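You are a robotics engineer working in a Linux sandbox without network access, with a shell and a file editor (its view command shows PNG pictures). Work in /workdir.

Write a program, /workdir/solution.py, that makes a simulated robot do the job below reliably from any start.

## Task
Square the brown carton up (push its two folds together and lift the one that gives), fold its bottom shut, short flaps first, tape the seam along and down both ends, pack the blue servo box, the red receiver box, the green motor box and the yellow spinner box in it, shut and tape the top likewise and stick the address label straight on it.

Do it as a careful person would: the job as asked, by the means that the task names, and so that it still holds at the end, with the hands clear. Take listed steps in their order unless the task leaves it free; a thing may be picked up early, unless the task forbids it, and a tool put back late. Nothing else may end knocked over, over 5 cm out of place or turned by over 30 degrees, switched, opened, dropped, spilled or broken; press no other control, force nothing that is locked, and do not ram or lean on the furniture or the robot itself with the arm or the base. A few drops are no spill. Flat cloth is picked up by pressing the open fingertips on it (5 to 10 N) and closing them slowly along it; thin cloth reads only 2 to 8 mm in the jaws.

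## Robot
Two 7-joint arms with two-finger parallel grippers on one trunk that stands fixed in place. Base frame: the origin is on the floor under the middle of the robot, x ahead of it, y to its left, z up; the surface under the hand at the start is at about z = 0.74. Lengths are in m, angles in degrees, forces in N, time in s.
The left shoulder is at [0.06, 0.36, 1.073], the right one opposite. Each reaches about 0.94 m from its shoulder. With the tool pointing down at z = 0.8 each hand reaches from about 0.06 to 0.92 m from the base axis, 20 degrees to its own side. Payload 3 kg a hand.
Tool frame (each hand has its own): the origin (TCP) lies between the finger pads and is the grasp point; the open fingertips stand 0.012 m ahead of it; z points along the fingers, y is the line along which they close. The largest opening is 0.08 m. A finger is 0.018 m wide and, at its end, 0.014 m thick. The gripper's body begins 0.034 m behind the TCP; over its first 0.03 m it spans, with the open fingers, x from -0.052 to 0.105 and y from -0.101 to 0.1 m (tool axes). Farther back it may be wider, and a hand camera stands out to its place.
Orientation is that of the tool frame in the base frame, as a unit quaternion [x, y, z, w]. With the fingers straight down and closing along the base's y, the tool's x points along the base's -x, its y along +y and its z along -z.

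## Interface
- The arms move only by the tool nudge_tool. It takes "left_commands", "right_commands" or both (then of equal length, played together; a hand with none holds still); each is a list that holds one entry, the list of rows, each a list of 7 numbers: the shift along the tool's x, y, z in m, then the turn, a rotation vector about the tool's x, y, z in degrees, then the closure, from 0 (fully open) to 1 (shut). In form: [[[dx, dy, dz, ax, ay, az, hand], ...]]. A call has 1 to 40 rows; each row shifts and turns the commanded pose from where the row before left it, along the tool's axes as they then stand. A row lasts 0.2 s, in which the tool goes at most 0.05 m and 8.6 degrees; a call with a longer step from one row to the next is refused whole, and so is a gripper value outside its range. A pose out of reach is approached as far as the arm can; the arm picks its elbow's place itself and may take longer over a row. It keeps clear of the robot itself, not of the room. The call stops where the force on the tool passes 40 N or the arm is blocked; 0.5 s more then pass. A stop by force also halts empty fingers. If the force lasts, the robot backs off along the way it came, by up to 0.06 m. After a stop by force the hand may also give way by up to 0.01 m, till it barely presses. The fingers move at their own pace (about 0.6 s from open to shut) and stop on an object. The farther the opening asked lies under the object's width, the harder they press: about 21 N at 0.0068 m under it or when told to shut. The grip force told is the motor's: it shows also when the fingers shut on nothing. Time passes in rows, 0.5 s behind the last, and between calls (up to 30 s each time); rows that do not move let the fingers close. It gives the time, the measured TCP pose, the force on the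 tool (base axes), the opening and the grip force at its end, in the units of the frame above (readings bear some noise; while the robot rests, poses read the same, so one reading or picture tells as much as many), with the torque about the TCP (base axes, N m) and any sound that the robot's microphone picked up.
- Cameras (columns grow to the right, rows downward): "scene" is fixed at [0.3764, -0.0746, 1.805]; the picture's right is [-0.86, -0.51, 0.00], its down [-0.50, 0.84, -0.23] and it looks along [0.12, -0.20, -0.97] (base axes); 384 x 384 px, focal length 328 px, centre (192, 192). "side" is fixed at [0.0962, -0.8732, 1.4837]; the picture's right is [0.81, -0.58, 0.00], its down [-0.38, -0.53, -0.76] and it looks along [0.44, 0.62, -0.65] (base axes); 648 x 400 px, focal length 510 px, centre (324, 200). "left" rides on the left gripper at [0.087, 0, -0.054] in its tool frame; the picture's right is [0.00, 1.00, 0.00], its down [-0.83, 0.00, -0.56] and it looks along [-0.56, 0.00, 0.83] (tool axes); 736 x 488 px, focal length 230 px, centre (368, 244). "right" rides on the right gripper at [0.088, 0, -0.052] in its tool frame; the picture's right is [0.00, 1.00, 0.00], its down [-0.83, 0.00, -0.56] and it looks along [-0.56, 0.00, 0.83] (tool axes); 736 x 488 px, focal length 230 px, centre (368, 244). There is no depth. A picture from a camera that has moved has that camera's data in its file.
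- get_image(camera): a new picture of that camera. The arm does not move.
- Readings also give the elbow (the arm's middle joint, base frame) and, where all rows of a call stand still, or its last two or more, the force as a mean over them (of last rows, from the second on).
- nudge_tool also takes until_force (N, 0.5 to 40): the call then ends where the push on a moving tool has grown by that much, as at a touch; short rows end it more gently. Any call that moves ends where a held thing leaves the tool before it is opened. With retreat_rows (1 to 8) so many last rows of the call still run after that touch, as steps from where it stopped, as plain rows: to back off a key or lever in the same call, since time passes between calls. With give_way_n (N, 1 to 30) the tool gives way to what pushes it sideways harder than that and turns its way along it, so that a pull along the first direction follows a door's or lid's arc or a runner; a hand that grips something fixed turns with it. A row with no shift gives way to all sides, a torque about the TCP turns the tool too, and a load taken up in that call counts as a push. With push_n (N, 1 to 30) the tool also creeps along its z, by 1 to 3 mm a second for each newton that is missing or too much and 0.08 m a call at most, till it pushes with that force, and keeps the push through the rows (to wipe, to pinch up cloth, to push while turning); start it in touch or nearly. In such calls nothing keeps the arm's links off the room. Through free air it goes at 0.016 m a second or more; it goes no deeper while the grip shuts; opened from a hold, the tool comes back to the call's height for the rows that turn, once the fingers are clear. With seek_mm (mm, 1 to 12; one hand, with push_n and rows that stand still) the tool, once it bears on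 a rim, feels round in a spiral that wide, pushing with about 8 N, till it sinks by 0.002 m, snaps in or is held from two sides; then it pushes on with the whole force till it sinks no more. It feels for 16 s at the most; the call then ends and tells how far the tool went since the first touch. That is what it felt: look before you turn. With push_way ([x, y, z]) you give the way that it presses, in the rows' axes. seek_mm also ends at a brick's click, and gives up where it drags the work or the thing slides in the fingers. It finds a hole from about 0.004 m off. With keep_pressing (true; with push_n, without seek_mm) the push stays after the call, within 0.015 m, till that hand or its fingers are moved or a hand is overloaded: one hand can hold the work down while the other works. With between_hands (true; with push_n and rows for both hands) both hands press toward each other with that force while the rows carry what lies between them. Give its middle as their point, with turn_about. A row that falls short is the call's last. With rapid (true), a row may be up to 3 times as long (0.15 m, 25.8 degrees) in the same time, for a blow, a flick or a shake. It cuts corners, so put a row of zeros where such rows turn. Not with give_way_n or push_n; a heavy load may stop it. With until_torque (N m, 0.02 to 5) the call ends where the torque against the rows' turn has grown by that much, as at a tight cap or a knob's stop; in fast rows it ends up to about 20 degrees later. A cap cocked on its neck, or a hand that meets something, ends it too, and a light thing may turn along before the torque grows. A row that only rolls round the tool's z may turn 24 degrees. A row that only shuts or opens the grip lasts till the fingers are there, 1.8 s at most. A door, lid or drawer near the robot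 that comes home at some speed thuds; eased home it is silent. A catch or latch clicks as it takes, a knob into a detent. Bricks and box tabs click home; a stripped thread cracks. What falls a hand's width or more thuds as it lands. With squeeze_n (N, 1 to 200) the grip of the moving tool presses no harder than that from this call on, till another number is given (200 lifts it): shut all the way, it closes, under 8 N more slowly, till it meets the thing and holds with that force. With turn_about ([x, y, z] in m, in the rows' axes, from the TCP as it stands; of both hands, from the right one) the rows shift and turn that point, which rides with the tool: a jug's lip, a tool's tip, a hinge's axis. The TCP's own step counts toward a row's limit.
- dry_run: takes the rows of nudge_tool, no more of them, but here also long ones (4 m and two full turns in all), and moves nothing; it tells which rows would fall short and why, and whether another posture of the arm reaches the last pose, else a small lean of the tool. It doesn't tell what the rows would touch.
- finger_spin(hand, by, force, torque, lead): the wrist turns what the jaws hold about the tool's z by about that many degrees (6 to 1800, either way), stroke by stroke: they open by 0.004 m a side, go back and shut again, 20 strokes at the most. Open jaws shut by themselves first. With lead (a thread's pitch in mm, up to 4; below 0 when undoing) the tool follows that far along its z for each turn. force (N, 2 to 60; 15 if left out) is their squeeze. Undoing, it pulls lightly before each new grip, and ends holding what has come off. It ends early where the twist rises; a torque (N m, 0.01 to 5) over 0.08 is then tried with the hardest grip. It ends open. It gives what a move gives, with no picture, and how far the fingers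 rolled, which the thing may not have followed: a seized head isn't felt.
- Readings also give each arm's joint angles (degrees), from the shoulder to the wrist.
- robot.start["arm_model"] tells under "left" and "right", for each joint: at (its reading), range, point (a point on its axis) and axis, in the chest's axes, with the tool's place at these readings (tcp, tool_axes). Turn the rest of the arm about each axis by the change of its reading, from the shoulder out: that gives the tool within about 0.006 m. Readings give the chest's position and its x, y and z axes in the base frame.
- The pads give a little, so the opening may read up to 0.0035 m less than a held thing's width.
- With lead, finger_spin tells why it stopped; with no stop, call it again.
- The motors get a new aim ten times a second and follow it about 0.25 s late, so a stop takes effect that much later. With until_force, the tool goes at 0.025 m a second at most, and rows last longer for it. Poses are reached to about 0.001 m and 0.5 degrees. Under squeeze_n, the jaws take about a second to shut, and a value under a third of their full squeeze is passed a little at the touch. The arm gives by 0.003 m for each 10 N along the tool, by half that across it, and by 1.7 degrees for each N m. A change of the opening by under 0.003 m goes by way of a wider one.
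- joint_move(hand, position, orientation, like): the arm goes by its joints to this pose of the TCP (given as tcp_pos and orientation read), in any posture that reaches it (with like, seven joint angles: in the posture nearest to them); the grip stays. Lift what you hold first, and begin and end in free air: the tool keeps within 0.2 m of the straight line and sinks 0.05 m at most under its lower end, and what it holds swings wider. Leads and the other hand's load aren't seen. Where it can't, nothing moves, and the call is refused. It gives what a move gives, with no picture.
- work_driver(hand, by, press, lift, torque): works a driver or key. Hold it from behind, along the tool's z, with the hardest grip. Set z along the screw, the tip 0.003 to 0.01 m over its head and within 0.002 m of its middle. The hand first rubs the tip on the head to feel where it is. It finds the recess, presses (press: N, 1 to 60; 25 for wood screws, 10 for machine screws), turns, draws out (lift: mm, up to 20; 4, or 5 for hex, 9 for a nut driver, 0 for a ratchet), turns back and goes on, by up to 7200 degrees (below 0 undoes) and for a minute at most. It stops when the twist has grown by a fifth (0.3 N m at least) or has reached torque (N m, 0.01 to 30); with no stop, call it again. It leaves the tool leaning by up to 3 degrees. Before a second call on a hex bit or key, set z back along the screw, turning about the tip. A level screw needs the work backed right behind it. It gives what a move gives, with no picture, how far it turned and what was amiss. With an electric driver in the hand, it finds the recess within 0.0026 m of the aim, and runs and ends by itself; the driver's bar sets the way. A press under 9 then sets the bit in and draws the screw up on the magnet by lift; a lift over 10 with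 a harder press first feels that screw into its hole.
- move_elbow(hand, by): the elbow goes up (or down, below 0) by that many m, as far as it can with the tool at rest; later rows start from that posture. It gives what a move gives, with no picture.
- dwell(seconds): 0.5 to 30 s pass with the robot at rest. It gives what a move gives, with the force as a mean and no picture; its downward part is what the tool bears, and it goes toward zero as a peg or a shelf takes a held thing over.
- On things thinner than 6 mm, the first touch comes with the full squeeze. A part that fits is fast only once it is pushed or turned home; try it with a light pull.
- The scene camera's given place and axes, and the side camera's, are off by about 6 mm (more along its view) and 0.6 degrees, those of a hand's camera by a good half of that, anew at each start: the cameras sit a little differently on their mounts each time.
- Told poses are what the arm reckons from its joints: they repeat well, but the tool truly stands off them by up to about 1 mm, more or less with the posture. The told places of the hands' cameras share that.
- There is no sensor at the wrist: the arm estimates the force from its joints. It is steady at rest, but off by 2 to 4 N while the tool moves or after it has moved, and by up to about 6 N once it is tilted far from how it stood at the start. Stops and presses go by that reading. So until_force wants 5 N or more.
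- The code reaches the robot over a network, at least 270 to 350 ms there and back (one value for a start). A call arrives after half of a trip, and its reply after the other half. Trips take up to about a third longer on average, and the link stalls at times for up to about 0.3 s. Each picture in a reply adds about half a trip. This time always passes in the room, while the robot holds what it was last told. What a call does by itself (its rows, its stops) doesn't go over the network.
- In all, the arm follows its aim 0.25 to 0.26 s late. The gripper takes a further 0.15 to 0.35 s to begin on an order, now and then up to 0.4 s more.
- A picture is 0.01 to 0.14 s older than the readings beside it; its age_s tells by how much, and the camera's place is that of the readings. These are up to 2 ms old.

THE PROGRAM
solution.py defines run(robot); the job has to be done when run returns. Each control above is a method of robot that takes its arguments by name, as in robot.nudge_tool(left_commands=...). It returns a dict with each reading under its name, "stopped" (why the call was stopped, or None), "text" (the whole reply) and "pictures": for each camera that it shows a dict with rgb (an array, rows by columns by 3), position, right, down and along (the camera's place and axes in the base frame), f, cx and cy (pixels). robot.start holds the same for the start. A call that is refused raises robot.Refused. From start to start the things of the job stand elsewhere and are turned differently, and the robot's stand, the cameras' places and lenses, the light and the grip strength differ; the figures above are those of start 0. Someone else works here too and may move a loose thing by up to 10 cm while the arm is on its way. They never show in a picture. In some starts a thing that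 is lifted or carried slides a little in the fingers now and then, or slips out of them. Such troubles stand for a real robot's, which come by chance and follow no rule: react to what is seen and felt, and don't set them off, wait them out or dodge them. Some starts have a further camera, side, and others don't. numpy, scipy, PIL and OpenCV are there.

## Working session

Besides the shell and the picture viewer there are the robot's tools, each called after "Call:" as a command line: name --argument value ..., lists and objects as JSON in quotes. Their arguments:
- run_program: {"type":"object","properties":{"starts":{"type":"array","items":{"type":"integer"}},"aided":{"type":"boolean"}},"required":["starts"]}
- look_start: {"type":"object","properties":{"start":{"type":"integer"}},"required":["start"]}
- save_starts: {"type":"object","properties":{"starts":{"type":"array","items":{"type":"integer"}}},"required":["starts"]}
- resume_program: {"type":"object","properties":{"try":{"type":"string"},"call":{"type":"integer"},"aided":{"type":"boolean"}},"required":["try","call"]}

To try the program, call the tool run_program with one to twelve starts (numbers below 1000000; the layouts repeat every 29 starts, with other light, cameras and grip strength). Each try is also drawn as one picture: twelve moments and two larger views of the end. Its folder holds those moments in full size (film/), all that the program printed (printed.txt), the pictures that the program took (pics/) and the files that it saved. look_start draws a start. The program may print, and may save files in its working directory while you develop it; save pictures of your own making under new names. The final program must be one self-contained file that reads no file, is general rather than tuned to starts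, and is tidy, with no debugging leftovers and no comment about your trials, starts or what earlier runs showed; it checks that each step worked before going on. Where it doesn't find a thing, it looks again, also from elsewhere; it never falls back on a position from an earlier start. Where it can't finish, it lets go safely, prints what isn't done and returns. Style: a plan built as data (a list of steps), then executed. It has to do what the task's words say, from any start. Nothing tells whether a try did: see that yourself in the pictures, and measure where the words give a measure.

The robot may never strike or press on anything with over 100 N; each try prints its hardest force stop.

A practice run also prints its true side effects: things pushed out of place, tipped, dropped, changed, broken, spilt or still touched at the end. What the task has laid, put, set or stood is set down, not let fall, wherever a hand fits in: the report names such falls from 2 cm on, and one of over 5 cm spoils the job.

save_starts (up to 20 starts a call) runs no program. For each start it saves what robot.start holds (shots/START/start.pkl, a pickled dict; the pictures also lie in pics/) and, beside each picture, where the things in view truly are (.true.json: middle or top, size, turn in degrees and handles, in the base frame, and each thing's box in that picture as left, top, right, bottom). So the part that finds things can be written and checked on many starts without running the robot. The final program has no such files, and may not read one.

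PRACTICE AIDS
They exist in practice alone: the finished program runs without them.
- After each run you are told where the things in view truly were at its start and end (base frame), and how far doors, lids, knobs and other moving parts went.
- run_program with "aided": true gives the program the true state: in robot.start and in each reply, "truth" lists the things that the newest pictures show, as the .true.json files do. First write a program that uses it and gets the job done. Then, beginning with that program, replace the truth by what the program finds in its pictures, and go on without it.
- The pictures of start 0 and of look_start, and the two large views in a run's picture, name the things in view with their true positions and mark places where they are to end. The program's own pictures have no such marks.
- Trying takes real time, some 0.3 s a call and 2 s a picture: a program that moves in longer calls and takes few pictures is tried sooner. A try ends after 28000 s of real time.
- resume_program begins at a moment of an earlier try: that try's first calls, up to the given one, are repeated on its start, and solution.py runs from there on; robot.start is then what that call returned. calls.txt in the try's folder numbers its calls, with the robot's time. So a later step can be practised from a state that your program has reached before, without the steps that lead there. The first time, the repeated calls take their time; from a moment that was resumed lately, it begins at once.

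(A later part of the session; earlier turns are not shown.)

```bash
cd /workdir; sed -n 1,400p src/p6_job.py
```

```text
# ---------------------------------------------------------------- the job

# Where the hands wait, and the arms' joint angles there.
PARK = {"left": (vec(0.35, 0.35, 1.1), DOWN), "right": (vec(0.45, -0.62, 1.1), DOWN)}
POSTURE = {"left": (0, -50, 0, 157, 0, 74, 0), "right": (-33, -15, 0, 130, 0, 65, -33)}
# For taping the right shoulder is turned, to keep clear of the gun's handle. For labelling the elbow is up, clear of the left arm.
GUN_POSTURE = (0, -18, -31, 130, -10, 65, -26)
LABEL_POSTURE = (-8, 25, 16, 100, 0, 105, 100)

# Opening the flat carton: the raised wall's angle and how far each hand pushes its fold in. The fold gives only if it is
# pushed at its crease, so each new attempt pushes at another height.
OPENING = [(2, 0.012), (8, 0.012), (14, 0.008), (20, 0.005), (26, 0.003), (31, 0.002), (36, 0.002)]
CREASE_HEIGHTS = (0, -0.0017, 0.0017)

# The tape gun's way, in stretches. Each has the roller's stations as (x beyond the carton's end, z over its top, pitch),
# a pace, and perhaps the push (x, z) with which the carton should bear the roller at its end.
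# Up the far end the roller dabs the tape on, since the grip yields under a steady push in that direction.
DABS = [station for z in (-0.044, -0.031, -0.018, -0.005) for station in [(0.009, z - 0.001, 112)] + [(0.002, z, 112)] * 4]
UP_FAR_END = [
    ([(0.03, 0.045, 102), (0.021, 0, 108), (0.019, -0.05, 112)], 0.015, None),
    (DABS, 0.003, None),
    ([(0.004, 0.012, 112), (0.003, 0.019, 108), (-0.006, 0.019, 97), (-0.008, 0.012, 95)], 0.003, (0, 2)),
    ([(-0.014, 0.008, 93)], 0.003, (0, 8)),
    ([(-0.034, 0.008, 89)], 0.005, (0, 8)),
    ([(-0.068, 0.008, 85)], 0.006, (0, 8)),
]
DOWN_NEAR_END = [
    ([(-0.105, 0.008, 83)], 0.008, (0, 8)),
    ([(-0.062, 0.008, 80)], 0.008, (0, 8)),
    ([(-0.025, 0.008, 72), (0.002, 0.008, 62)], 0.008, None),
    ([(0.016, 0.008, 55), (0.015, -0.003, 20), (0.007, -0.005, 20)], 0.004, (-6, 0)),
    ([(0.007, -0.017, 20)], 0.004, (-6, 0)),
    ([(0.007, -0.044, 20)], 0.006, None),
    ([(0.018, -0.05, 25), (0.02, -0.05, 55), (0.064, -0.05, 55)], 0.005, None),
    ([(0.074, 0.05, 62)], 0.02, None),
]
GUN_STIFFNESS = 2000

# Where the left camera looks at the carton from, as (x, y, height over it); the right one stands opposite.
SIDE_VIEWS = (-0.08, 0.2, 0.17), (0.05, 0.22, 0.26)


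class Roller:
    """Leads the held tape gun over the carton. Its slide along the handle is felt, its slide across is seen."""

    def __init__(self, arms, eyes, carton):
        self.arms, self.eyes, self.carton = arms, eyes, carton
        self.handle = (block(*GUN_HANDLE) - GUN_GRASP - Z * GRASP_OFFSET) @ DOWN
        self.slide, self.first, self.rest = np.zeros(3), np.zeros(3), None
        self.see_slide()
        self.first, self.slide = self.slide, np.zeros(3)

    def see_slide(self):
        turns = self.slide[2] + vec(0, 5, -5, 10, -10, 15, -15)
        slide, support = self.eyes.slide_of(*self.eyes.look("right"), "red", self.handle, Z, turns)
        if support > 0.55:
            self.slide[1:] = (slide - self.first)[1:]

    def run(self, stretches, end):
        """While the handle lies nearly level, it doesn't stand out in the pictures, and isn't looked at."""
        arms, site, top = self.arms, self.carton.site, self.carton.top()
        for stations, pace, push in stretches:
            require(arms.width("right") > 0.01, "the tape gun slipped out")
            if stations[0][2] > 30:
                self.see_slide()
            way = placed(site, [taping(end * (LENGTH + x), top + z, pitch) for x, z, pitch in stations])
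            try:
                arms.go("right", *(allow_for(self.slide, pose) for pose in way), pace=pace, degrees=3.5)
            except OutOfReach:
                arms.shift("right", Y * -0.06)  # The arm is cramped at the trunk, and gets free sideways.
                raise
            self.rest = arms.force("right") if self.rest is None else self.rest
            if push:
                wanted = vec(push[0], 0, push[1])
                missing = (wanted - arms.force("right") + self.rest) @ unit(wanted)
                self.slide[0] = np.clip(self.slide[0] + missing / GUN_STIFFNESS, -0.02, 0.012)


class Job:
    def __init__(self, robot):
        self.arms = Arms(robot)
        self.eyes = Eyes(robot, self.arms)
        self.stages, self.sites, self.packed = stages(), {}, {}
        self.bench = self.carton = self.doubted = self.sought = self.gun_home = None
        self.laden, self.put_down = (), None
        self.crease_heights = itertools.cycle(CREASE_HEIGHTS)

    # ---- getting about, and looking

    def ceiling(self):
        """The height at which a hand passes over everything."""
        return max(TABLE + 0.115, np.vstack(self.carton.pieces())[:, 2].max() + 0.03) if self.carton else TABLE + 0.16

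    def reach(self, site, left=None, right=None, opening=0.0):
        """Take the empty hands over everything to poses of a site's frame. A hand without a pose gets out of the way."""
        poses = {hand: pose for hand, pose in zip(HANDS, (left, right)) if pose and hand not in self.laden}
        self.arms.opening.update({hand: width for hand, width in zip(HANDS, np.broadcast_to(opening, 2)) if hand in poses})
        self.arms.travel(self.ceiling() + 0.1 * bool(self.laden), **{**PARK, **dict(zip(poses, placed(site, poses.values())))})
        self.arms.settle()

    def park(self, *hands, posture=None):
        """Take empty hands to where they wait, and undo what their arms have wound up."""
        for hand in hands:
            with contextlib.suppress(OutOfReach):
                self.arms.travel(self.ceiling() + 0.06, **{hand: PARK[hand]}, tries=1)
            self.arms.take_posture(hand, PARK[hand], posture or POSTURE[hand])

    def look_from(self, **views):
        self.reach((0, 0, 0), **{hand: within_reach(hand, pose) for hand, pose in views.items()}, opening=0.08)
        return self.eyes.look(*(hand for hand in views if hand not in self.laden))

    def look_over(self, site, height, aside=0.13):
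        """Two pictures of a place, by the nearer hand."""
        hand = "left" if site[1] > -0.22 else "right"
        views = placed((*site[:2], 0), [facing(-aside, y, height, TABLE) for y in (-0.05, 0.05)])
        return [picture for pose in views for picture in self.look_from(**{hand: pose})]

    def hidden(self, pictures, *things):
        for picture, thing in itertools.product(pictures, things):
            picture.hide(thing.pieces())
        return pictures

    def locate(self, name, pictures, finder, *hiding, enough=0.5, otherwise=None):
        """Find a thing in the pictures, and look closer if they leave a doubt."""
        thing, support = finder(self.hidden(pictures, *hiding))
        if support < enough:
            closer = self.hidden(self.look_over(thing.site, max(self.ceiling() + 0.1, 1.0)), *hiding)
            thing, support = likeliest([(thing, min(support, 0.4)), finder(closer), finder(pictures + closer)])
        require(support > 0.35 or otherwise, f"the {name} isn't found")
        return thing if support > 0.35 else otherwise

    def take_stock(self):
        """Find everything that is still on the table."""
        pictures = self.eyes.survey(self.ceiling())
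        bench = self.bench = self.bench or Bench(*table_edges(pictures), leaflet_foot(pictures))
        self.carton = self.carton or self.locate("carton", pictures, lambda seen: find_flat(seen, bench))
        tall = [self.carton] * (self.carton.middle is not None)
        bench.feeder = bench.feeder or self.locate("label", pictures, lambda seen: find_feeder(seen, bench), *tall)
        bench.gun = self.locate("tape gun", pictures, lambda seen: find_gun(seen, bench), *tall, otherwise=self.gun_home)
        for name in BOXES:
            if name not in self.packed:
                self.locate_box(name, self.hidden(pictures, bench.gun))

    def locate_box(self, name, pictures):
        """A box stands on the table, unless it has fallen into the carton or onto something."""
        bench, (x, y, _) = self.bench, self.carton.site
        box, support = find_box(pictures, name, bench.area(), [TABLE])
        if support < 0.5 and self.carton.middle == ON_BOTTOM:
            bases = [FLOOR] + [other.base + other.size[2] for other in self.packed.values()]
            inside, more = find_box(self.look_over(self.carton.site, 1.04, 0.04), name, (x - 0.1, x + 0.1, y - 0.07, y + 0.07), bases)
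            if more > max(support, 0.25):
                self.packed[name] = inside
                bench.boxes.pop(name, None)
                return
        strayed = name == self.sought or (name in bench.boxes and math.dist(box.site[:2], bench.boxes[name].site[:2]) > 0.012)
        if support < 0.5 or strayed:
            bases, region = TABLE + vec(0, 0.02, 0.04, 0.075, 0.115), np.add(bench.area(), (-0.02, 0, 0, 0.05))
            box = self.locate(f"{name} box", pictures, lambda seen: find_box(seen, name, region, bases), bench.gun, enough=1.1)
        bench.boxes[name] = box

    def see_carton(self):
        """Look at the carton from two sides and take its site and angles from the pictures, which are given back."""
        corners, pictures = np.vstack(self.carton.pieces()), []
        middle, top = (corners.min(axis=0) + corners.max(axis=0)) / 2, corners[:, 2].max()
        for x, y, above in SIDE_VIEWS:
            height, target = max(top, TABLE + 0.1) + above, max(top - 0.04, TABLE)
            pair = placed((*middle[:2], 0), [facing(x, y, height, target), facing(-x, -y, height, target)])
            pictures += self.look_from(**dict(zip(HANDS, pair)))
            carton, support = self.carton.seek(pictures)
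            if support > 0.52 and len(pictures) > 1:
                break
        require(support > 0.4, "the carton isn't found")
        self.carton = carton
        return pictures

    def confirm_carton(self, *hands):
        """A last look from close by; gives the carton's site. A doubt that a full look has cleared isn't raised again."""
        carton, doubted = self.carton, self.doubted
        found, support = carton.fitted(self.eyes.look(*hands), carton.values(), 4, reaches=(20, 12, 8, 5, 4, 3))
        if support > 0.4 and gap(found.site, carton.site) < 0.019:
            return found.site
        self.doubted = carton.site
        require(doubted is not None and gap(doubted, carton.site) < 0.005, "the carton seems to have moved")
        return carton.site

    # ---- the boxes

    def home_in(self, name, hand, kind, shape, site, pose_at, distances):
        """Bring a hand nearer to a thing in stages, with a look at each. Gives the thing's site."""
        for distance in distances:
            seen, support = fit(self.eyes.look(hand), kind, standing(lambda: shape), site, (0.006, 0.006, 5))
            require(support > 0.2 and gap(seen, site) < 0.016, f"the {name} isn't where it was")
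            site = seen
            self.arms.go(hand, backed(pose_at(site), distance), **({"pace": 0.03} if distance else {"until_force": 10}))
        require(agree(self.arms.pose(hand), pose_at(site), 0.005, 6), f"the hand met something at the {name}")
        return site

    def pick(self, name, grasp):
        """Take a box up. Gives its corners in the tool's frame. A grasp that fails is remembered as a miss."""
        arms, box, hand = self.arms, self.bench.boxes[name], grasp.hand
        self.sought = name
        self.bench.misses.append((hand, box.pose(grasp, grasp.askew)))
        self.reach((0, 0, 0), **{hand: backed(box.pose(grasp, grasp.askew), 0.075)}, opening=box.opening(grasp))
        box.site = self.home_in(f"{name} box", hand, name, box_shape(box.size, box.base), box.site,
                                lambda site: Box(site, box.size, box.base).pose(grasp, grasp.askew), (0.03, 0))
        require(-0.0065 < arms.grip(hand, 0) - box.width(grasp) < 0.0035 + 0.0004 * abs(grasp.askew), f"the {name} box isn't gripped")
        self.bench.misses.pop()
        pose = arms.aim[hand]
        self.laden, self.put_down = (hand,), lambda: self.put_back(hand, pose)
        arms.go(hand, moved(backed(pose, 0.04), Z * 0.005), pace=0.02)
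        p, R = box.pose(grasp)
        return (box.corners() - p) @ R

    def bring(self, name, hand, pose):
        """Carry a box over everything to the hand's pose."""
        self.arms.travel(self.ceiling() + self.bench.boxes[name].size[2] - 0.004, **{hand: pose})
        require(self.arms.width(hand) > 0.01, f"the {name} box slipped out")

    def set_down(self, hand, pose):
        """Lower the box from over the pose till it stands, and let it go."""
        arms = self.arms
        arms.go(hand, moved(pose, Z * 0.025), pace=0.025)
        arms.go(hand, moved(pose, Z * -0.002), until_force=8, pace=0.005)
        width = arms.width(hand)
        arms.grip(hand, min(width + 0.012, 0.08) if width > 0.01 else 0.06)
        self.laden, self.put_down = (), None
        arms.shift(hand, Z * 0.06, pace=0.015)

    def put_back(self, hand, pose):
        if self.arms.width(hand) > 0.01:
            self.arms.travel(self.ceiling() + 0.05, **{hand: moved(pose, Z * 0.04)})
            self.set_down(hand, pose)

    def put_aside(self, name, busy, carton):
        """Move a box out of the busy points, to where it can be taken from beside the carton's solids."""
        bench, box = self.bench, self.bench.boxes[name]
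        grasp = bench.best_grasp(box, bench.solids(name) + self.carton.solids())
        there = bench.spot_for(name, grasp, busy, carton)
        pose = standing_on(self.pick(name, grasp), there.pose(grasp)[1], there)
        self.bring(name, grasp.hand, moved(pose, Z * 0.045))
        self.set_down(grasp.hand, pose)
        self.check_box(name, grasp.hand, there)
        bench.boxes[name] = there

    def check_box(self, name, hand, there):
        shape = box_shape(there.size, there.base)
        site, support = fit(self.eyes.look(hand), name, standing(lambda: shape), there.site, (0.006, 0.006, 5))
        require(support > 0.22 and gap(site, there.site) < 0.035, f"the {name} box doesn't stand where it was put")
        there.site, self.sought = site, None

    def choose_sites(self):
        """Where to work. Gives the points that the work takes up."""
        self.sites = {name: stage.best_site(self.bench) for name, stage in self.stages.items() if name != "label"}
        lying, site = self.stages["lying"], self.carton.site
        if gap(site, self.sites["lying"]) < 0.012 or lying.cost(self.bench, site) < lying.cost(self.bench, self.sites["lying"]) + 0.03:
            self.sites["lying"] = site
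        swept = [at(between_site, filled(tube_shape(2))) for between_site in self.bench.slide(site, self.sites["lying"])]
        return thinned(np.vstack([at(site, self.stages[name].points) for name, site in self.sites.items()] + swept))

    def make_room(self):
        """Put aside the boxes that are in the way of the work, or couldn't be got at beside the open carton."""
        if self.carton.angles[0] > 15:
            return
        bench, busy = self.bench, self.choose_sites()
        carton = Carton(self.sites["top up"], ON_BOTTOM, (-45, -20, -75, -75)).solids()
        waiting = [name for name, box in bench.boxes.items() if clearance(busy, box.solids()) < ELBOW_ROOM
                   or bench.packing_grasp(box, bench.solids(name) + carton).shortfall > 0.004]
        while waiting:
            name = min(waiting, key=lambda n: bench.best_grasp(bench.boxes[n], bench.solids(n)).shortfall)
            waiting.remove(name)
            self.put_aside(name, busy, carton)

    def slot(self, box, grasp, side):
        """The box as it would stand at one side of the carton, on the floor or on a packed one; the hand's orientation."""
        offset = side * max(0.032, box.size[grasp.quarter % 2] / 2 + 0.004)
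        site = beside(self.carton.site, 0, offset, -90 * (side + grasp.quarter))
        column = Box(site, (*box.size[:2], 0.2)).solids()
        tops = [other.base + other.size[2] for other in self.packed.values() if clearance(filled([other.corners()]), column) < -0.006]
        there = Box(site, box.size, max([FLOOR] + tops))
        return there, there.pose(grasp._replace(tilt=PACKING_TILTS[0]))[1]

    def pack(self, name):
        if name in self.packed:
            return
        arms, bench, carton = self.arms, self.bench, self.carton.solids()
        if bench.packing_grasp(bench.boxes[name], bench.solids(name) + carton).shortfall > 0.005:
            self.put_aside(name, at(self.carton.site, self.stages["top up"].points), carton)
        box = bench.boxes[name]
        grasp = bench.packing_grasp(box, bench.solids(name) + carton)
        side, corners = min((1, -1), key=lambda side: self.slot(box, grasp, side)[0].base), self.pick(name, grasp)
        there, R = self.slot(box, grasp, side)
        self.bring(name, "right", (vec(*there.site[:2], 1.0), R))
        self.carton.site = self.confirm_carton("right")
        there, R = self.slot(box, grasp, side)
        pose = standing_on(corners, R, there)
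        arms.go("right", moved(pose, Z * (0.92 - pose[0][2])))
        self.set_down("right", pose)
        arms.go("right", moved(pose, Z * (1.0 - pose[0][2])))
        self.check_box(name, "right", there)
        self.packed[name] = there
        del bench.boxes[name]

    # ---- the carton

    def slide_carton(self):
        """Draw the flat carton under two fingertips to the place where it is opened."""
        self.see_carton()
        arms, start, goal = self.arms, self.carton.site, self.sites["lying"]
        if gap(start, goal) < 0.012 or self.carton.angles[0] > 15:
            return
        self.reach(start, right=on_flat(0.07), opening=0.08)
        self.confirm_carton("right")
        arms.move(right=placed(start, [on_flat(0.015)]))
        arms.move(right=placed(start, [on_flat(-0.004)]), pace=0.004)
        arms.move(right=[placed(site, [on_flat(-0.004)])[0] for site in self.bench.slide(start, goal)], pace=0.012, degrees=3)
        arms.shift("right", Z * 0.03, pace=0.01)
        self.carton.site = goal
        self.see_carton()
        self.make_room()
        require(gap(self.carton.site, self.sites["lying"]) < 0.012, "the flat carton didn't follow the fingers")

    def take_folds(self, pair):
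        """Bring the hands from above and from outside to these poses at the lying carton's folds."""
        outside = [moved(pose, Y * out) for pose, out in zip(pair, (0.014, -0.018))]
        self.reach(self.carton.site, *(moved(pose, Z * 0.1) for pose in outside), opening=(0, 0.08))
        self.confirm_carton(*HANDS)
        self.arms.pair(self.carton.site, [[moved(pose, Z * 0.008) for pose in outside]], pace=0.02)
        self.arms.pair(self.carton.site, [outside, pair], pace=0.003)

    def open_carton(self):
        """Push the folds together and lift the right one, so far that the carton stays half open."""
        if self.carton.angles[0] > 15:
            return
        arms, site, up = self.arms, self.carton.site, next(self.crease_heights)

        def folds(stations):
            return [(backstop(angle, inward), in_fold(angle, inward, up)) for angle, inward in stations]

        start = max(2, self.carton.angles[0] - 1)
        way = [(start, 0.002)] + [(max(angle, start), inward) for angle, inward in OPENING]
        self.take_folds(*folds(way[:1]))
        arms.pair(site, folds(way[1:3]), pace=0.0025)
        arms.pair(site, folds(way[3:]), pace=0.006)
        gave = (arms.force("left") - arms.force("right"))[1] / 2 < 13
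        if gave:
            arms.pair(site, folds((angle, 0.002) for angle in ramp(40, 76, 4)), pace=0.006, degrees=3)
            arms.wait(3)
        back = [(angle, 0.002) for angle in (ramp(72, 24, 4) if gave else ramp(30, 2, 4))]
        arms.pair(site, folds(back + [(back[-1][0], -0.012)]), pace=0.012)
        self.see_carton()
        require(self.carton.angles[0] > 15, "the fold didn't give")

    def square_up(self):
        """Lead the half-open carton's top over to the left, so far that it springs back square.

        The left hand stops its base till the right one presses on its top."""
        arms, site, first = self.arms, self.carton.site, min(self.carton.angles[0] - 1, 70)
        rising = [(backstop(a, 0.002, 0.0007), astride(a, np.interp(a, (60, 77), (0.008, 0.003)))) for a in ramp(first, 77, 4)]
        upright = beside(site, 0, -0.01)
        self.take_folds(rising[0])
        arms.pair(site, rising[1:], pace=0.008, degrees=3)
        arms.move(right=placed(upright, [astride(90, up) for up in (0.003, -0.001, -0.006)]), pace=0.008)
        arms.shift("left", at((0, 0, site[2]), (0, 0.04, 0.05)), at((0, 0, site[2]), (0, 0.14, 0.2)), pace=0.02)
        arms.move(right=placed(upright, [astride(a, np.interp(a, (100, 120), (-0.006, -0.003))) for a in ramp(90, 135, 2)]))
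        arms.wait(3)
        back = [astride(a, np.interp(a, (80, 132), (0.008, 0))) for a in ramp(132, 80, 3)]
        arms.move(right=placed(upright, back + [moved(back[-1], Z * 0.06)]))
        self.carton = Carton(upright, None, [88])
        self.see_carton()
        require(abs(self.carton.angles[0] - 90) < 6, "the carton isn't square")

    def stand_up(self):
        """Take the carton between both hands and tip it onto its top flaps."""
        if self.carton.middle is not None:
            return
        arms, (x, y, _) = self.arms, self.sites["bottom up"]
        site, goal = beside(self.carton.site, 0, -0.108 * cos(self.carton.angles[0])), vec(x, y, 0)
        z, half = TABLE + 0.108, LENGTH - 0.0017
        self.reach(site, *clamp(z + 0.12, LENGTH + 0.03, 35, 0))
        self.confirm_carton(*HANDS)
        arms.pair(site, [clamp(z, LENGTH + 0.03, 35, 0), clamp(z, LENGTH + 0.007, 35, 0)], pace=0.025)
        arms.pair(site, [clamp(z, half, 35, 0)], pace=0.004)
        arms.pair(site, [clamp(z + 0.03, half, 35, 0), clamp(z + 0.1, half, 10, 0)], pace=0.01, degrees=3)
        self.carry([(between_site, clamp(z + 0.1, half, 10, roll, roll / 6000))
                    for between_site, roll in zip(np.linspace(site, goal, 19), np.linspace(0, 90, 19))])
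        arms.pair(goal, [clamp(ON_FLAPS + 0.02, half, 15, 90, 0.015)], pace=0.012)
        arms.pair(goal, [clamp(ON_FLAPS, out, 15, 90, 0.015) for out in (half, LENGTH + 0.007, LENGTH + 0.04)], pace=0.004)
        self.carton = Carton((x, y, 90), ON_FLAPS, (0, 0, 0, 0))
        self.see_carton()

    def carry(self, stations, **options):
        """Move both hands, with the carton between them, through (site, pair of poses in its frame)."""
        self.laden, self.put_down = HANDS, lambda: self.lower(*HANDS)
        self.arms.move(*zip(*(placed(site, pair) for site, pair in stations)), **options)
        self.laden, self.put_down = (), None

    def lower(self, *hands):
        self.arms.move(**{hand: [moved(self.arms.aim[hand], Z * -0.18)] for hand in hands}, until_force=6)
```

```bash
cd /workdir; sed -n 400,800p src/p6_job.py; cat src/p7_run.py
```

```text
        self.arms.move(**{hand: [moved(self.arms.aim[hand], Z * -0.18)] for hand in hands}, until_force=6)

    def fold_bottom_short_flaps(self):
        arms, site = self.arms, self.carton.site
        self.reach(site, *on_short_flaps(-25, 0.08), opening=0.08)
        self.confirm_carton(*HANDS)
        arms.pair(site, [on_short_flaps(a) for a in [*ramp(-25, 90, 10), *ramp(95, 155, 5)]])
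        arms.wait(4)
        arms.pair(site, [on_short_flaps(a) for a in ramp(150, 60, 5)] + [on_short_flaps(60, 0.1)])
        self.carton.angles[:2] = 85
        self.see_carton()
        require(min(self.carton.angles[:2]) > 60, "the short flaps didn't stay down")

    def turn_lengthwise(self):
        """Pinch a long flap and turn the carton, so that its seam will point away from the robot."""
        arms, site, goal = self.arms, self.carton.site, self.sites["bottom up"]
        if abs(site[2] - goal[2]) < 12:
            return
        self.reach(site, right=pinching(0.07), opening=0.04)
        self.confirm_carton("right")
        arms.move(right=placed(site, [pinching(0)]), pace=0.02)
        require(arms.grip("right", 0) > 0.0008, "the long flap isn't gripped")
        way = [placed(between_site, [pinching(0.004)])[0] for between_site in np.linspace(site, goal, 19)]
        arms.move(right=way + placed(goal, [pinching(0)]), pace=0.015)
        arms.grip("right", 0.032)
        arms.shift("right", Z * 0.06)
        self.carton.site = goal
        self.see_carton()
        require(abs(self.carton.site[2] - goal[2]) < 12, "the carton didn't turn")

    def shut_long_flaps(self, x=0.0):
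        """Press one long flap down with each hand, so far beyond the carton's middle. Gives the site of that place."""
        site, middle, first = beside(self.carton.site, x, 0), self.carton.middle, min(*self.carton.angles[2:], 45) - 18
        outside = [moved(pose, Y * 0.012 * side) for pose, side in zip(on_long_flaps(middle, first), (1, -1))]
        self.reach(site, *(moved(pose, Z * 0.08) for pose in outside))
        self.confirm_carton(*HANDS)
        self.arms.pair(site, [outside] + [on_long_flaps(middle, a) for a in ramp(first, 95, 5)], pace=0.03)
        return site

    def fold_long_flaps(self):
        site, middle = self.shut_long_flaps(), self.carton.middle
        self.arms.wait(6)
        way = [on_long_flaps(middle, a) for a in ramp(90, 30, 5)]
        self.arms.pair(site, way + [[moved(pose, Z * 0.06) for pose in way[-1]]])
        self.carton.angles[2:] = 45
        self.see_carton()
        require(min(self.carton.angles[2:]) > 25, "the long flaps didn't stay down")

    def shift_carton(self, stage, extra=lambda sites: 0):
        """If the carton stands badly for the next work, take it between both hands to a better site."""
        arms, stage, site = self.arms, self.stages[stage], self.carton.site
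        goal = stage.best_site(self.bench, extra)
        if stage.cost(self.bench, site) + extra(site[None]) < stage.cost(self.bench, goal) + extra(goal[None]) + 0.035:
            return
        z, half = self.carton.middle + 0.015, WIDTH - 0.0012
        self.reach(site, *clamp(z + 0.15, WIDTH + 0.05, 40, 90))
        self.confirm_carton(*HANDS)
        arms.pair(site, [clamp(z + 0.02, WIDTH + 0.03, 28, 90), clamp(z, WIDTH + 0.008, 28, 90)], pace=0.025)
        arms.pair(site, [clamp(z, half, 28, 90), clamp(z + 0.004, half, 28, 90)], pace=0.003)
        self.carry([(between_site, clamp(z + 0.004, half, 28, 90)) for between_site in np.linspace(site, goal, 6)], pace=0.008, degrees=2)
        arms.pair(goal, [clamp(z, half, 28, 90), clamp(z, WIDTH + 0.008, 28, 90)], pace=0.003)
        arms.pair(goal, [clamp(z + 0.02, WIDTH + 0.04, 28, 90), clamp(z + 0.15, WIDTH + 0.05, 45, 90)], pace=0.025)
        self.carton.site = goal
        self.see_carton()

    def turn_over(self):
        if self.carton.middle == ON_BOTTOM:
            return
        arms, site, goal = self.arms, self.carton.site, self.sites["top up"]
        z, end, half = ON_FLAPS - 0.015, ON_BOTTOM + 0.0155, WIDTH - 0.0012
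        self.park("left")
        self.reach(site, *clamp(z + 0.2, WIDTH + 0.08, 70, 0))
        arms.pair(site, [clamp(z + 0.2, WIDTH + 0.08, 40, -45), clamp(z + 0.15, WIDTH + 0.04, 35, -90)])
        self.confirm_carton(*HANDS)
        arms.pair(site, [clamp(z, WIDTH + 0.022, 35, -90), clamp(z, WIDTH + 0.007, 35, -90)], pace=0.025)
        arms.pair(site, [clamp(z, half, 35, -90)], pace=0.004)
        arms.pair(site, [clamp(z + 0.03, half, 35, -90), clamp(z + 0.11, half, 10, -90)], pace=0.01, degrees=3)
        self.carry([(between_site, clamp(z + 0.11, half, 10, roll))
                    for between_site, roll in zip(np.linspace(site, goal, 29), np.linspace(-90, 90, 29))])
        arms.pair(goal, [clamp(end + 0.08, half, 28, 90), clamp(end + 0.01, half, 28, 90)], pace=0.01, degrees=3)
        arms.pair(goal, [clamp(end, half, 28, 90), clamp(end, WIDTH + 0.007, 28, 90)], pace=0.004)
        arms.pair(goal, [clamp(end + 0.02, WIDTH + 0.04, 28, 90), clamp(end + 0.2, WIDTH + 0.06, 50, 90)], pace=0.02)
        self.carton = Carton(goal, ON_BOTTOM, (0, 0, 0, 0))
        self.see_carton()

    def spread_long_flaps(self):
        """Bend the long flaps outward, to make way for the hand."""
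        arms, site = self.arms, self.carton.site
        first = max(self.carton.angles[2:]) + 8
        self.reach(site, *(moved(pose, Z * 0.06) for pose in in_long_flaps(first, 0.004)))
        self.confirm_carton(*HANDS)
        arms.pair(site, [in_long_flaps(first, 0.004)] + [in_long_flaps(a) for a in ramp(first, -125, 5)], pace=0.02)
        arms.wait(2)
        arms.pair(site, [in_long_flaps(a) for a in ramp(-115, -55, 10)] + [[moved(pose, Z * 0.08) for pose in in_long_flaps(-55)]])
        self.carton.angles[2:] = -60
        self.see_carton()
        require(max(self.carton.angles[2:]) < -40, "the long flaps didn't stay spread")

    def bend_short_flaps(self, folding, ends, hold):
        """Top up: the left hand holds the carton down while the right one bends each short flap to its angle."""
        arms, site = self.arms, self.carton.site
        self.reach(site, left=on_rim(0.09), opening=0 if folding else 0.08)
        self.confirm_carton("left")
        arms.move(left=placed(site, [on_rim(0.008)]), pace=0.02)
        arms.move(left=placed(site, [on_rim(-0.007)]), pace=0.004)
        arms.opening["right"] = 0
        for inward, angle, end in zip((X, -X), self.carton.angles, ends):
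            first = angle - 10 if folding else angle + 6
            start = on_short_flap(inward, first, folding, 0.005)
            arms.travel(self.ceiling(), right=placed(site, [moved(start, Z * 0.04)])[0])
            arms.move(right=placed(site, [start] + [on_short_flap(inward, a, folding) for a in ramp(first, end, 5)]), pace=0.02)
            arms.wait(hold)
            back = [on_short_flap(inward, a, folding) for a in ramp(end, 85 if folding else -15, 7)]
            arms.move(right=placed(site, back + [moved(back[-1], Z * 0.06)]))
        arms.move(left=placed(site, [on_rim(0.04)]), pace=0.02)

    def spread_short_flaps(self):
        self.bend_short_flaps(False, (-75, -25), 0.5)
        self.carton.angles[:2] = -35, -10
        self.see_carton()
        require(max(self.carton.angles[:2]) < 3, "the short flaps didn't stay spread")

    def fold_top_short_flaps(self):
        self.see_carton()
        self.bend_short_flaps(True, (155, 155), 4)
        self.carton.angles[:2] = 88
        self.see_carton()
        require(min(self.carton.angles[:2]) > 60, "the short flaps didn't stay down")

    # ---- tape and label

    def grip_gun(self, *hold):
        """Close the right hand on the gun's handle. A grasp that fails is remembered as a miss."""
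        arms, gun = self.arms, self.bench.gun
        self.park("right", posture=GUN_POSTURE)
        self.bench.misses.append(("right", gun.grasp(*hold)))
        arms.opening["right"] = GUN_OPENING
        arms.travel(self.ceiling(), right=backed(gun.grasp(*hold), 0.16))
        self.bench.gun = Gun(self.home_in("tape gun", "right", "gun", gun_shape(*gun.lie), gun.site,
                                          lambda site: Gun(site, gun.lie).grasp(*hold), (0.06, 0)), gun.lie)
        require(abs(arms.grip("right", 0) - (0.031 if gun.quarter % 2 else 0.021)) < 0.006, "the tape gun isn't gripped")
        self.bench.misses.pop()
        return self.bench.gun

    def take_gun(self, backward=0):
        """Its place is kept in mind till it lies there again."""
        gun = self.grip_gun(backward)
        self.gun_home = self.gun_home or gun
        self.laden, self.put_down = ("right",), lambda: self.lay_gun(gun, backward)

    def leave_gun(self, there):
        self.arms.grip("right", GUN_OPENING)
        self.bench.gun, self.laden, self.put_down = there, (), None
        self.arms.go("right", backed(self.arms.aim["right"], 0.15), pace=0.015)

    def drag_gun(self, hold):
        """Draw a gun that is hemmed in out into the open."""
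        self.grip_gun(*hold)
        way = self.bench.gun_drag(hold, self.carton.solids())
        require(not self.arms.go("right", *(gun.grasp(*hold) for gun in way), degrees=3, until_force=15), "the tape gun is caught")
        self.leave_gun(way[-1])

    def carry_gun(self, goal, load):
        arms = self.arms
        arms.go("right", *self.bench.gun_way(arms.aim["right"], goal, load, self.carton.solids()), pace=0.03, degrees=6)
        require(arms.width("right") > 0.01, "the tape gun slipped out")

    def lay_gun(self, there, backward=0):
        arms, pose = self.arms, there.grasp(backward)
        if arms.width("right") < 0.01:
            return
        self.carry_gun(moved(pose, Z * 0.03), there.load(backward))
        arms.go("right", pose, pace=0.005, until_force=10)
        require(arms.width("right") > 0.01, "the tape gun slipped out")
        self.gun_home = None if there is self.gun_home else self.gun_home
        self.leave_gun(there)

    def regrip_gun(self, backward):
        """Hang the gun in the left hand, which turns it, and take it again the proper way."""
        arms, gun = self.arms, self.bench.gun
        twist = 90 + 90 * gun.quarter
        self.carry_gun(moved(hanging_gun(backward), Z * gun.out), gun.load(backward))
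        arms.opening["left"] = 0.05
        arms.travel(HANDOVER[2] + 0.135, left=on_hanging_gun(90, 0.045))
        require(not arms.go("left", on_hanging_gun(90), until_force=8), "the left hand met the tape gun")
        require(arms.grip("left", 0) > 0.014, "the left hand missed the tape gun")
        self.laden, self.put_down = ("left",), lambda: self.lower("left")
        arms.grip("right", 0.07)
        arms.shift("right", Y * -0.085, pace=0.02)
        arms.move([on_hanging_gun(angle) for angle in np.linspace(90, twist, 13)],
                  [hanging_gun(angle, 0.085) for angle in np.linspace(backward, 0, 13)])
        require(not arms.go("right", hanging_gun(0), until_force=8), "the right hand met the tape gun")
        require(arms.grip("right", 0) > 0.014, "the tape gun slipped out")
        self.laden, self.put_down = ("right",), lambda: self.lay_gun(self.gun_home)
        arms.grip("left", 0.05)
        arms.shift("left", Z * 0.045, vec(0, 0.2, 0.045))

    def fetch_gun(self):
        """If the gun has slipped out of the hand, bring it back to its place."""
        bench, gun, carton = self.bench, self.bench.gun, self.carton.solids()
        if not self.gun_home or (not gun.quarter and gap(gun.middle(), self.gun_home.middle()) < 0.025):
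            return
        self.park("left")
        least, hold = bench.gun_hold(gun, carton, itertools.product((0, 180), (0, 0.04, 0.075), (0, -15, 15, -30, 30)))
        if bench.gun_hold(gun, carton)[0] > least + 0.003:
            self.drag_gun(hold)
        _, (backward,) = bench.gun_hold(bench.gun, carton)
        self.take_gun(backward)
        if backward or gun.quarter:
            self.regrip_gun(backward)
        self.lay_gun(self.gun_home)

    def hold_shut(self):
        """Shut the long flaps and leave the left hand on them. Gives the carton's site, which that may have changed."""
        arms, site, top = self.arms, self.carton.site, self.carton.top()
        self.shut_long_flaps(0.065)
        arms.shift("left", Z * 0.009)
        arms.opening["left"] = 0.024
        arms.move(left=placed(site, [over_seam(top, 0.007)]), pace=0.012)
        arms.move(left=placed(site, [over_seam(top, -0.005)]), pace=0.004)
        arms.shift("right", Z * 0.03)
        self.carton.angles[:], arms.opening["right"] = 90, 0.08
        arms.travel(self.ceiling(), right=within_reach("right", placed(site, [facing(0.05, -0.22, top + 0.2, top - 0.04)])[0]))
        seen = self.confirm_carton("right")
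        self.carton.site = seen if gap(seen, site) > 0.004 else site
        return self.carton.site

    def tape(self, stage):
        """The left hand holds the flaps shut; the gun runs up the far end, along the seam and down the near end."""
        arms, top = self.arms, self.carton.top()
        if min(self.carton.angles[2:]) > 70 and self.is_taped():
            return
        self.fetch_gun()
        self.shift_carton(stage)
        site = self.hold_shut()
        self.take_gun()
        roller = Roller(arms, self.eyes, self.carton)
        self.carry_gun(placed(site, [taping(LENGTH + 0.03, top + 0.045, 102)])[0], self.gun_home.load())
        roller.run(UP_FAR_END, 1)
        arms.move(left=placed(site, [over_seam(top, 0.045), moved(over_seam(top, 0.065), Y * 0.08)]), pace=0.02)
        arms.opening["left"] = 0
        arms.move(left=placed(site, [beside_seam(top, 0.05, 0.03), beside_seam(top, 0.01)]), pace=0.02)
        arms.move(left=placed(site, [beside_seam(top, -0.005)]), pace=0.005)
        roller.run(DOWN_NEAR_END, -1)
        arms.move(left=placed(site, [beside_seam(top, 0.03, 0.02), beside_seam(top, 0.15, 0.15)]), pace=0.02)
        self.lay_gun(self.gun_home)
        self.see_carton()
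        require(self.is_taped(), "the tape doesn't cover the seam and both ends")

    def is_taped(self):
        views = zip(HANDS, placed(self.carton.site, at_ends(self.carton.top())))
        seam, *ends = tape_cover([self.look_from(**{hand: pose})[0] for hand, pose in views], self.carton)
        return seam > 0.9 and min(ends) > 0.75

    def take_label(self):
        arms, feeder = self.arms, self.bench.feeder
        hand = np.vstack([hand_points(pose, 0.03) for pose in placed(feeder.site, [at_label(ahead, 0.008) for ahead in (0, -0.025)])])
        self.shift_carton("label", lambda sites: np.array([
            12 * lack(0.008, clearance(hand, Carton(site, ON_BOTTOM, (90,) * 4).solids()[:1])) for site in sites]))
        self.park(*HANDS)
        self.reach(feeder.site, right=at_label(-0.03, 0.09), opening=0.032)
        site, support = find_label(self.eyes.look("right"), feeder.site)
        self.bench.feeder = feeder if support > 0.55 else None
        require(self.bench.feeder, "the label isn't where it was")
        arms.move(right=placed(site, [at_label(-0.025, 0.006)]), pace=0.02)
        arms.move(right=placed(site, [at_label(0, 0.006), at_label(0, 0.002)]), pace=0.005)
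        arms.grip("right", 0)
        arms.move(right=placed(site, [at_label(-0.003, 0.02)]), pace=0.004)
        arms.move(right=placed(site, [at_label(-0.01, 0.1)]), pace=0.008)
        require(find_label(self.eyes.look("right"), site)[1] < 0.6, "the label didn't come off its feeder")
        self.laden = ("right",)

    def stick_label(self):
        """Lay the label down from its free end on; the left fingers hold it while the right ones let go."""
        if not self.laden:
            return
        arms, site = self.arms, self.carton.site
        above = placed(site, [moved(laying(51), Z * 0.1)])[0]
        self.park("left")
        arms.travel(TABLE + 0.28, right=above, pace=0.025, degrees=6)
        arms.take_posture("right", above, LABEL_POSTURE)
        self.confirm_carton("right")
        arms.move(right=placed(site, [moved(laying(51), Z * 0.04)]), pace=0.015)
        arms.travel(self.ceiling(), left=placed(site, [at_held_label()])[0])
        slide, support = self.eyes.slide_of(*self.eyes.look("left", hiding=False), "paper", HELD_LABEL, X)
        require(support > 0.2, "the label isn't in the fingers")
        slide *= np.abs(slide / (0.004, 0.004, 2)).max() > 1

        def lay(poses, **options):
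            arms.go("right", *(allow_for(slide, pose) for pose in placed(site, poses)), **options)

        lay([moved(laying(51), Z * 0.04)])
        lay([laying(a) for a in ramp(51, 13, 6)], pace=0.005)
        self.laden, arms.opening["left"] = (), 0
        arms.travel(self.ceiling(), left=placed(site, [moved(on_label(0.015, 0.05), Y * 0.1)])[0])
        arms.move(left=placed(site, [on_label(0.015, 0.03)]), pace=0.02)
        arms.move(left=placed(site, [on_label(0.015, -0.003)]), pace=0.005)
        arms.grip("right", 0.012)
        lay([moved(laying(13, 50), vec(0.028, 0, 0.008))], pace=0.002, degrees=3)
        lay([moved(laying(13, 50), vec(0.035, 0, 0.06))], pace=0.008)
        arms.move(left=placed(site, [on_label(0.015, 0.025)]), pace=0.006)
        self.park("right")

    def press_label(self):
        """Press the label on, from its near end to its far one, and see that it lies flat and straight."""
        site = self.carton.site
        self.reach(site, left=on_label(0.05, 0.03))
        self.arms.move(left=placed(site, [on_label(along, up) for along in (0.05, 0.08, 0.1) for up in (0.025, -0.003, 0.025)]), pace=0.006)
        pictures = self.see_carton()
        label, support = find_label(pictures, beside(self.carton.site, LABEL_END[0] + LABEL[0] / 2, LABEL_END[1]), LABEL_END[2], 3)
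        require(support > 0.5, "the label doesn't lie flat on the carton")
        require(abs(label[2] - self.carton.site[2]) < 6, "the label is askew")

    # ---- after a setback, and at the end

    def clear_hands(self):
        self.reach((0, 0, 0))

    def draw_off(self, hands):
        arms = self.arms
        for hand in hands:
            if arms.opening[hand] == 0:
                arms.grip(hand, min(arms.width(hand) + 0.012, 0.08))
            with contextlib.suppress(OutOfReach):
                arms.go(hand, moved(backed(arms.aim[hand], 0.025), Z * 0.015), pace=0.01)
        self.park(*hands)

    def let_go(self):
        """Draw the hands off the work, and put down what they hold, unless it is the label."""
        laden = self.laden
        with contextlib.suppress(Trouble):
            self.arms.move(*([self.arms.aim[hand]] * 5 for hand in HANDS))
        self.draw_off([hand for hand in HANDS if hand not in laden])
        if self.put_down:
            self.put_down()
            self.laden, self.put_down = (), None
            self.draw_off(laden)

    def recover(self):
        """Let go, and look at everything anew."""
        self.let_go()
        if self.carton:
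            self.see_carton()
        if self.carton and not self.laden:
            self.take_stock()


# After a setback, the work goes back by so many steps.
Step = namedtuple("Step", "name action arguments back", defaults=((), 0))

PLAN = [
    Step("find the things", Job.take_stock),
    Step("make room", Job.make_room),
    Step("bring the flat carton into reach", Job.slide_carton, back=1),
    Step("push its folds together and lift the one that gives", Job.open_carton, back=2),
    Step("square it up", Job.square_up, back=3),
    Step("stand it bottom up", Job.stand_up),
    Step("fold the bottom's short flaps", Job.fold_bottom_short_flaps),
    Step("turn it lengthwise", Job.turn_lengthwise),
    Step("fold the bottom's long flaps", Job.fold_long_flaps),
    Step("tape the bottom", Job.tape, ["bottom up"]),
    Step("have the tape gun back in its place", Job.fetch_gun),
    Step("turn the carton over", Job.turn_over),
    Step("spread the top's long flaps", Job.spread_long_flaps),
    Step("spread the top's short flaps", Job.spread_short_flaps),
    Step("pack the blue servo box", Job.pack, ["blue"]),
    Step("pack the red receiver box", Job.pack, ["red"]),
    Step("pack the green motor box", Job.pack, ["green"]),
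    Step("pack the yellow spinner box", Job.pack, ["yellow"]),
    Step("fold the top's short flaps", Job.fold_top_short_flaps),
    Step("fold the top's long flaps", Job.fold_long_flaps),
    Step("tape the top", Job.tape, ["top up"]),
    Step("take the label", Job.take_label),
    Step("stick the label on", Job.stick_label),
    Step("press it on", Job.press_label),
    Step("leave the tape gun in its place", Job.fetch_gun),
    Step("clear the hands", Job.clear_hands),
]
ATTEMPTS = 7


def attempt(robot, name, action, *arguments):
    """Tells whether the action went through."""
    try:
        action(*arguments)
        return True
    except (Trouble, robot.Refused, ValueError) as trouble:
        print(f"While trying to {name}: {trouble}")
        return False


def run(robot):
    job, index, settled, setbacks = Job(robot), 0, True, [0] * len(PLAN)
    while index < len(PLAN) and max(setbacks) < ATTEMPTS:
        step = PLAN[index]
        if not settled:
            settled = attempt(robot, "find the things again", job.recover)
            setbacks[index] += not settled
        elif attempt(robot, step.name, step.action, job, *step.arguments):
            index += 1
        else:
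            setbacks[index] += 1
            index, settled = index - step.back, False
    if index < len(PLAN):
        attempt(robot, "let go", job.let_go)
        print("Not done: " + "; ".join(step.name for step in PLAN[index:]))
    else:
        print("The carton is packed, taped and labelled.")
```

```bash
cd /workdir; cat src/p5_eyes.py; cat /tmp/w/s4.py; cat /tmp/w/ed.py; cat /tmp/w/ld.py
```

```text
# ---------------------------------------------------------------- finding things

SURVEY = [
    (view((0.45, 0.02, 1.15), (0.72, -0.06, TABLE), 80), view((0.44, -0.5, 1.15), (0.66, -0.5, TABLE), 90)),
    (view((0.42, 0.08, 1.02), (0.78, -0.2, TABLE), 52), view((0.44, -0.62, 1.02), (0.82, -0.42, TABLE), 118)),
    (view((0.58, 0.06, 1.08), (0.64, 0.01, TABLE), 55), view((0.6, -0.6, 1.08), (0.65, -0.57, TABLE), 125)),
    (view((0.66, 0.13, 1.12), (0.66, -0.17, TABLE), 0), view((0.58, -0.66, 1.12), (0.58, -0.38, TABLE), 180)),
]
SITE_SPREAD = (0.02, 0.02, 20)


class Eyes:
    """The cameras on the hands."""

    def __init__(self, robot, arms):
        self.robot, self.arms = robot, arms
        self.mounts, self.casts = {hand: np.zeros(6) for hand in HANDS}, {}

    def look(self, *hands, hiding=True):
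        """Pictures by these hands' cameras; what the other hand may cover is left out."""
        pictures = [Picture(hand, self.robot.get_image(camera=hand)["pictures"][hand], self.arms.width(hand), self.mounts[hand])
                    for hand in hands]
        for picture in pictures if self.casts else ():
            other = HANDS[picture.hand == "left"]
            points = hand_points(self.arms.pose(other), self.arms.width(other))
            ahead = points[(points - picture.eye) @ picture.axes[:, 2] > 0.02]
            picture.hide([ahead] if hiding and len(ahead) else [])
            picture.balance(self.casts[picture.hand])
        return pictures

    def survey(self, ceiling):
        """Pictures of the whole table. The first survey also calibrates the cameras."""
        pictures = []
        self.arms.opening.update(left=0.08, right=0.08)
        for pair in SURVEY:
            self.arms.travel(ceiling, *pair)
            pictures += self.look(*HANDS)
        if not self.casts:
            self.mounts = calibrate(pictures)
            for picture in pictures:
                picture.correct(self.mounts[picture.hand])
            self.casts = {hand: table_cast([p for p in pictures if p.hand == hand]) for hand in HANDS}
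            for picture in pictures:
                picture.balance(self.casts[picture.hand])
        return pictures

    def slide_of(self, picture, kind, corners, bend, turns=(0,)):
        """How a thing has slid in the right hand, as (x, z, turn about y), and the support.

        Its corners are given in the tool's frame. It may also have bent or twisted about the axis bend.
        """
        p, R = self.arms.pose("right")

        def model(values):
            x, z, pitch, y, bent = values
            return [p + (corners @ (turn(Y, pitch) @ turn(bend, bent)).T + vec(x, y, z)) @ R.T]

        values, support = likeliest((fit([picture], kind, model, vec(0, 0, degrees, 0, 0), (0.006, 0.005, 5, 0.001, 2),
                                         (24, 16, 12, 8, 5, 3, 3)) for degrees in turns), 0.85)
        return values[:3], support


def likeliest(candidates, enough=1.0):
    """Of (thing, support) pairs the best supported one, or the first that has enough."""
    best = None, -1.0
    for candidate in candidates:
        best = max(best, candidate, key=lambda entry: entry[1])
        if best[1] >= enough:
            break
    return best


def find(pictures, kind, pieces, yaws, region, turns=(0,), count=1, **options):
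    """Fits of a rigid shape, each as (site, support)."""
    return [fit(pictures, kind, standing(lambda: pieces), site + Z * extra, SITE_SPREAD, **options)
            for site in search(pictures, kind, pieces, yaws, region, count) for extra in turns]


def find_gun(pictures, bench):
    """The gun on its proper side, or else in any way that it may have fallen."""
    def fits(lie, region, seen):
        return [(Gun(site, lie), support) for site, support in find(seen, "gun", gun_shape(*lie), np.arange(-180, 180, 6), region, count=2)]

    def tilted(gun):
        values, support = fit(pictures, "gun", standing(gun_shape), (*gun.site, *gun.lie), SITE_SPREAD + (6, 6, 0.015))
        return Gun(values[:3], values[3:]), support - 0.08

    usual = bench.front + 0.05, bench.front + 0.65, -1.0, -0.35
    best = likeliest(fits(GUN_LIES[0], usual, [picture for picture in pictures if picture.hand == "right"]))
    if best[1] >= 0.6:
        return best
    anywhere = bench.front - 0.1, bench.front + 0.65, -1.0, bench.mat - 0.22
    found = [entry for lie in GUN_LIES for entry in fits(lie, anywhere, pictures)]
    return likeliest([best] + found + [tilted(gun) for gun, _ in found])


def find_feeder(pictures, bench):
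    """The feeder, at the site of its label."""
    region, fits = (bench.front + 0.1, bench.front + 0.6, -0.35, bench.mat), []
    for site, support in find(pictures, "dark", feeder_shape(), np.arange(-45, 46, 6), region, (-30, 0, 30), 3):
        site, more = find_label(pictures, site)
        fits.append((Feeder(site), (support + more) / 2))
    return likeliest(fits)


def find_flat(pictures, bench):
    site, support = find(pictures, "card", tube_shape(2), np.arange(-90, 90, 6), bench.area())[0]
    return Carton(site, None, [2]), support


def find_box(pictures, name, region, bases):
    """A box that stands on any of its faces, at one of these heights."""
    def fits(size, base):
        site, support = likeliest(find(pictures, name, box_shape(size, base), np.arange(0, 180, 15), region,
                                       range(0, 180, 30), 3, reaches=(6, 4, 3, 3)))
        return Box(site, size, base), support - 0.12 * (size != BOXES[name])

    a, b, c = BOXES[name]
    return likeliest((fits(size, base) for base in bases for size in ((a, b, c), (c, b, a), (a, c, b))), 0.65)


def find_label(pictures, site, z=LABEL_Z - 0.001, leeway=1):
    """The label near a site, lying flat at a height."""
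    return fit(pictures, "paper", standing(lambda: label_shape(z)), site, leeway * vec(0.004, 0.004, 2), np.repeat((6 * leeway, 4, 3), 2))


def tape_cover(pictures, carton):
    """The taped share of the seam, and of the upper part of the near and the far wall."""
    end, top = LENGTH + CARD, carton.top()

    def share(views, line):
        points = at(carton.site, line + vec(-0.055, -0.008, 0.008, 0.055)[:, None, None] * Y)
        browns = [sample([picture], "brown", points) for picture in views]
        return np.mean(np.max([np.min(b[1:3], axis=0) - np.mean(b[::3], axis=0) for b in browns], axis=0) > 0.13)

    walls = [share([p for p in pictures if side * (p.eye[0] - carton.site[0]) > end],
                   np.linspace((side * end, 0, top - 0.01), (side * end, 0, top - 0.035), 10)) for side in (-1, 1)]
    return [share(pictures, np.linspace((0.008 - end, 0, top), (end - 0.008, 0, top), 50)), *walls]
from st import *
k,n=int(sys.argv[1]),int(sys.argv[2])
def cl(b,box,g):
    cloths = Solid(block((0, b.mat + 0.015, TABLE), (1.2, 0.6, TABLE + 0.095))); pose=box.pose(g,g.askew)
    return clearance(np.vstack([hand_points(s,box.opening(g)) for s in (pose,backed(pose,0.03),backed(pose,0.075))]),[cloths])*1000
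for r in ALL[k::n]:
    j=job(r,1); b=j.bench; t=time.time()
    busy=j.choose_sites()
    carton=Carton(j.sites["top up"], ON_BOTTOM, (-45, -20, -75, -75)).solids()
    waiting=[nm for nm,box in b.boxes.items() if clearance(busy, box.solids()) < ELBOW_ROOM or b.packing_grasp(box, b.solids(nm) + carton).shortfall > 0.004]
    out=f"{lay(r)} ly {f(j.sites['lying'])} bot {f(j.sites['bottom up'])} top {f(j.sites['top up'])} "
    while waiting:
        name=min(waiting, key=lambda n: b.best_grasp(b.boxes[n], b.solids(n)).shortfall); waiting.remove(name)
        g=b.best_grasp(b.boxes[name], b.solids(name)+j.carton.solids()); c=cl(b,b.boxes[name],g); there=b.spot_for(name,g,busy,carton); b.boxes[name]=there
        c2=cl(b,there,g._replace(askew=0))
        out+=f"{name[0]}:{g.hand[0]}{g.shortfall*1000:.0f}{f'c{c:.0f}'*int(c<5)}->{f(there.site)}{f'c{c2:.0f}'*int(c2<5)} "
    real=Carton(j.sites["top up"]+(-0.003,0.008,0), ON_BOTTOM, (-42, -10, -68, -72)).solids()
    out+='| pack '
    for nm in BOXES:
        g=b.packing_grasp(b.boxes[nm], b.solids(nm) + real); c=cl(b,b.boxes[nm],g)
        out+=f"{g.shortfall*1000:.0f}{f'c{c:.0f}'*int(c<5)} "; del b.boxes[nm]
    print(out,flush=True)
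def sub(f,a,b):
    f=f if f.startswith('/') else '/workdir/src/'+[n for n in __import__('os').listdir('/workdir/src') if n.startswith(f)][0]
    s=open(f).read(); assert s.count(a)==1,(f,s.count(a),a); open(f,'w').write(s.replace(a,b))
from v import *
import pickle,time,sys,os
sys.path.insert(0,'/workdir/dev')
from lay import truth
np.set_printoptions(precision=3,suppress=True,linewidth=160)
GUN={0:(0.632,-0.641,7),4:(0.608,-0.72,32),25:(0.704,-0.701,-2),27:(0.566,-0.613,-5)}
FLAT={4:dict(centre=(0.534,-0.374),yaw=-77)}
def err(a,b,per=360): return np.r_[(a[:2]-b[:2])*1000,wrap(a[2]-b[2],per)]
def load(s):
    S=pickle.load(open(f'/workdir/runs/048_start{s}/survey.pkl','rb'))
    P=[Picture(o['hand'],o['shot'],0.08,np.zeros(6)) for o in S]
    f=f'm{s}.pkl'
    if not os.path.exists(f): pickle.dump(calibrate(P),open(f,'wb'))
    m=pickle.load(open(f,'rb')); P=[Picture(o['hand'],o['shot'],0.08,m[o['hand']]) for o in S]
    for h in HANDS:
        Q=[p for p in P if p.hand==h]
        for p in Q: p.correct(m[h])
        c=table_cast(Q)
        for p in Q: p.balance(c)
    return P,truth(s)
def draw(p,models,free=True):
    im=p.rgb.astype(np.uint8).copy()
    if free: im[(p.free-cv2.erode(p.free,np.ones((3,3))))>0]=(0,255,255)
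    for m in models:
        _,_,pts=outline(p,m,3)
        for u,v in pts: im[int(round(v)),int(round(u))]=(255,0,255)
    return im
def shots(run,keep=lambda s:True):
    import glob
    run=run.replace(':','_start'); d=(glob.glob(f'/workdir/runs/{run}')+glob.glob(f'/workdir/runs/{run}*'))[0]
    D=pickle.load(open(d+'/shots.pkl','rb')); out=[]
    for s in filter(keep,D['shots']):
        raw=s['shot']['rgb']
        if isinstance(raw,tuple): raw=np.fromfile(d+'/shots.bin',np.uint8,raw[1],offset=raw[0])
        sh={**s['shot'],'rgb':cv2.imdecode(raw,cv2.IMREAD_COLOR)}
        p=Picture(s['hand'],sh,s['reading'][s['hand']+'_width'],D['mounts'][s['hand']]); p.balance(D['casts'][s['hand']]); p.meta=s; out.append(p)
    return out
def thing(T,name): return next((t for t in T or [] if t['name'].startswith(name)),None)
```

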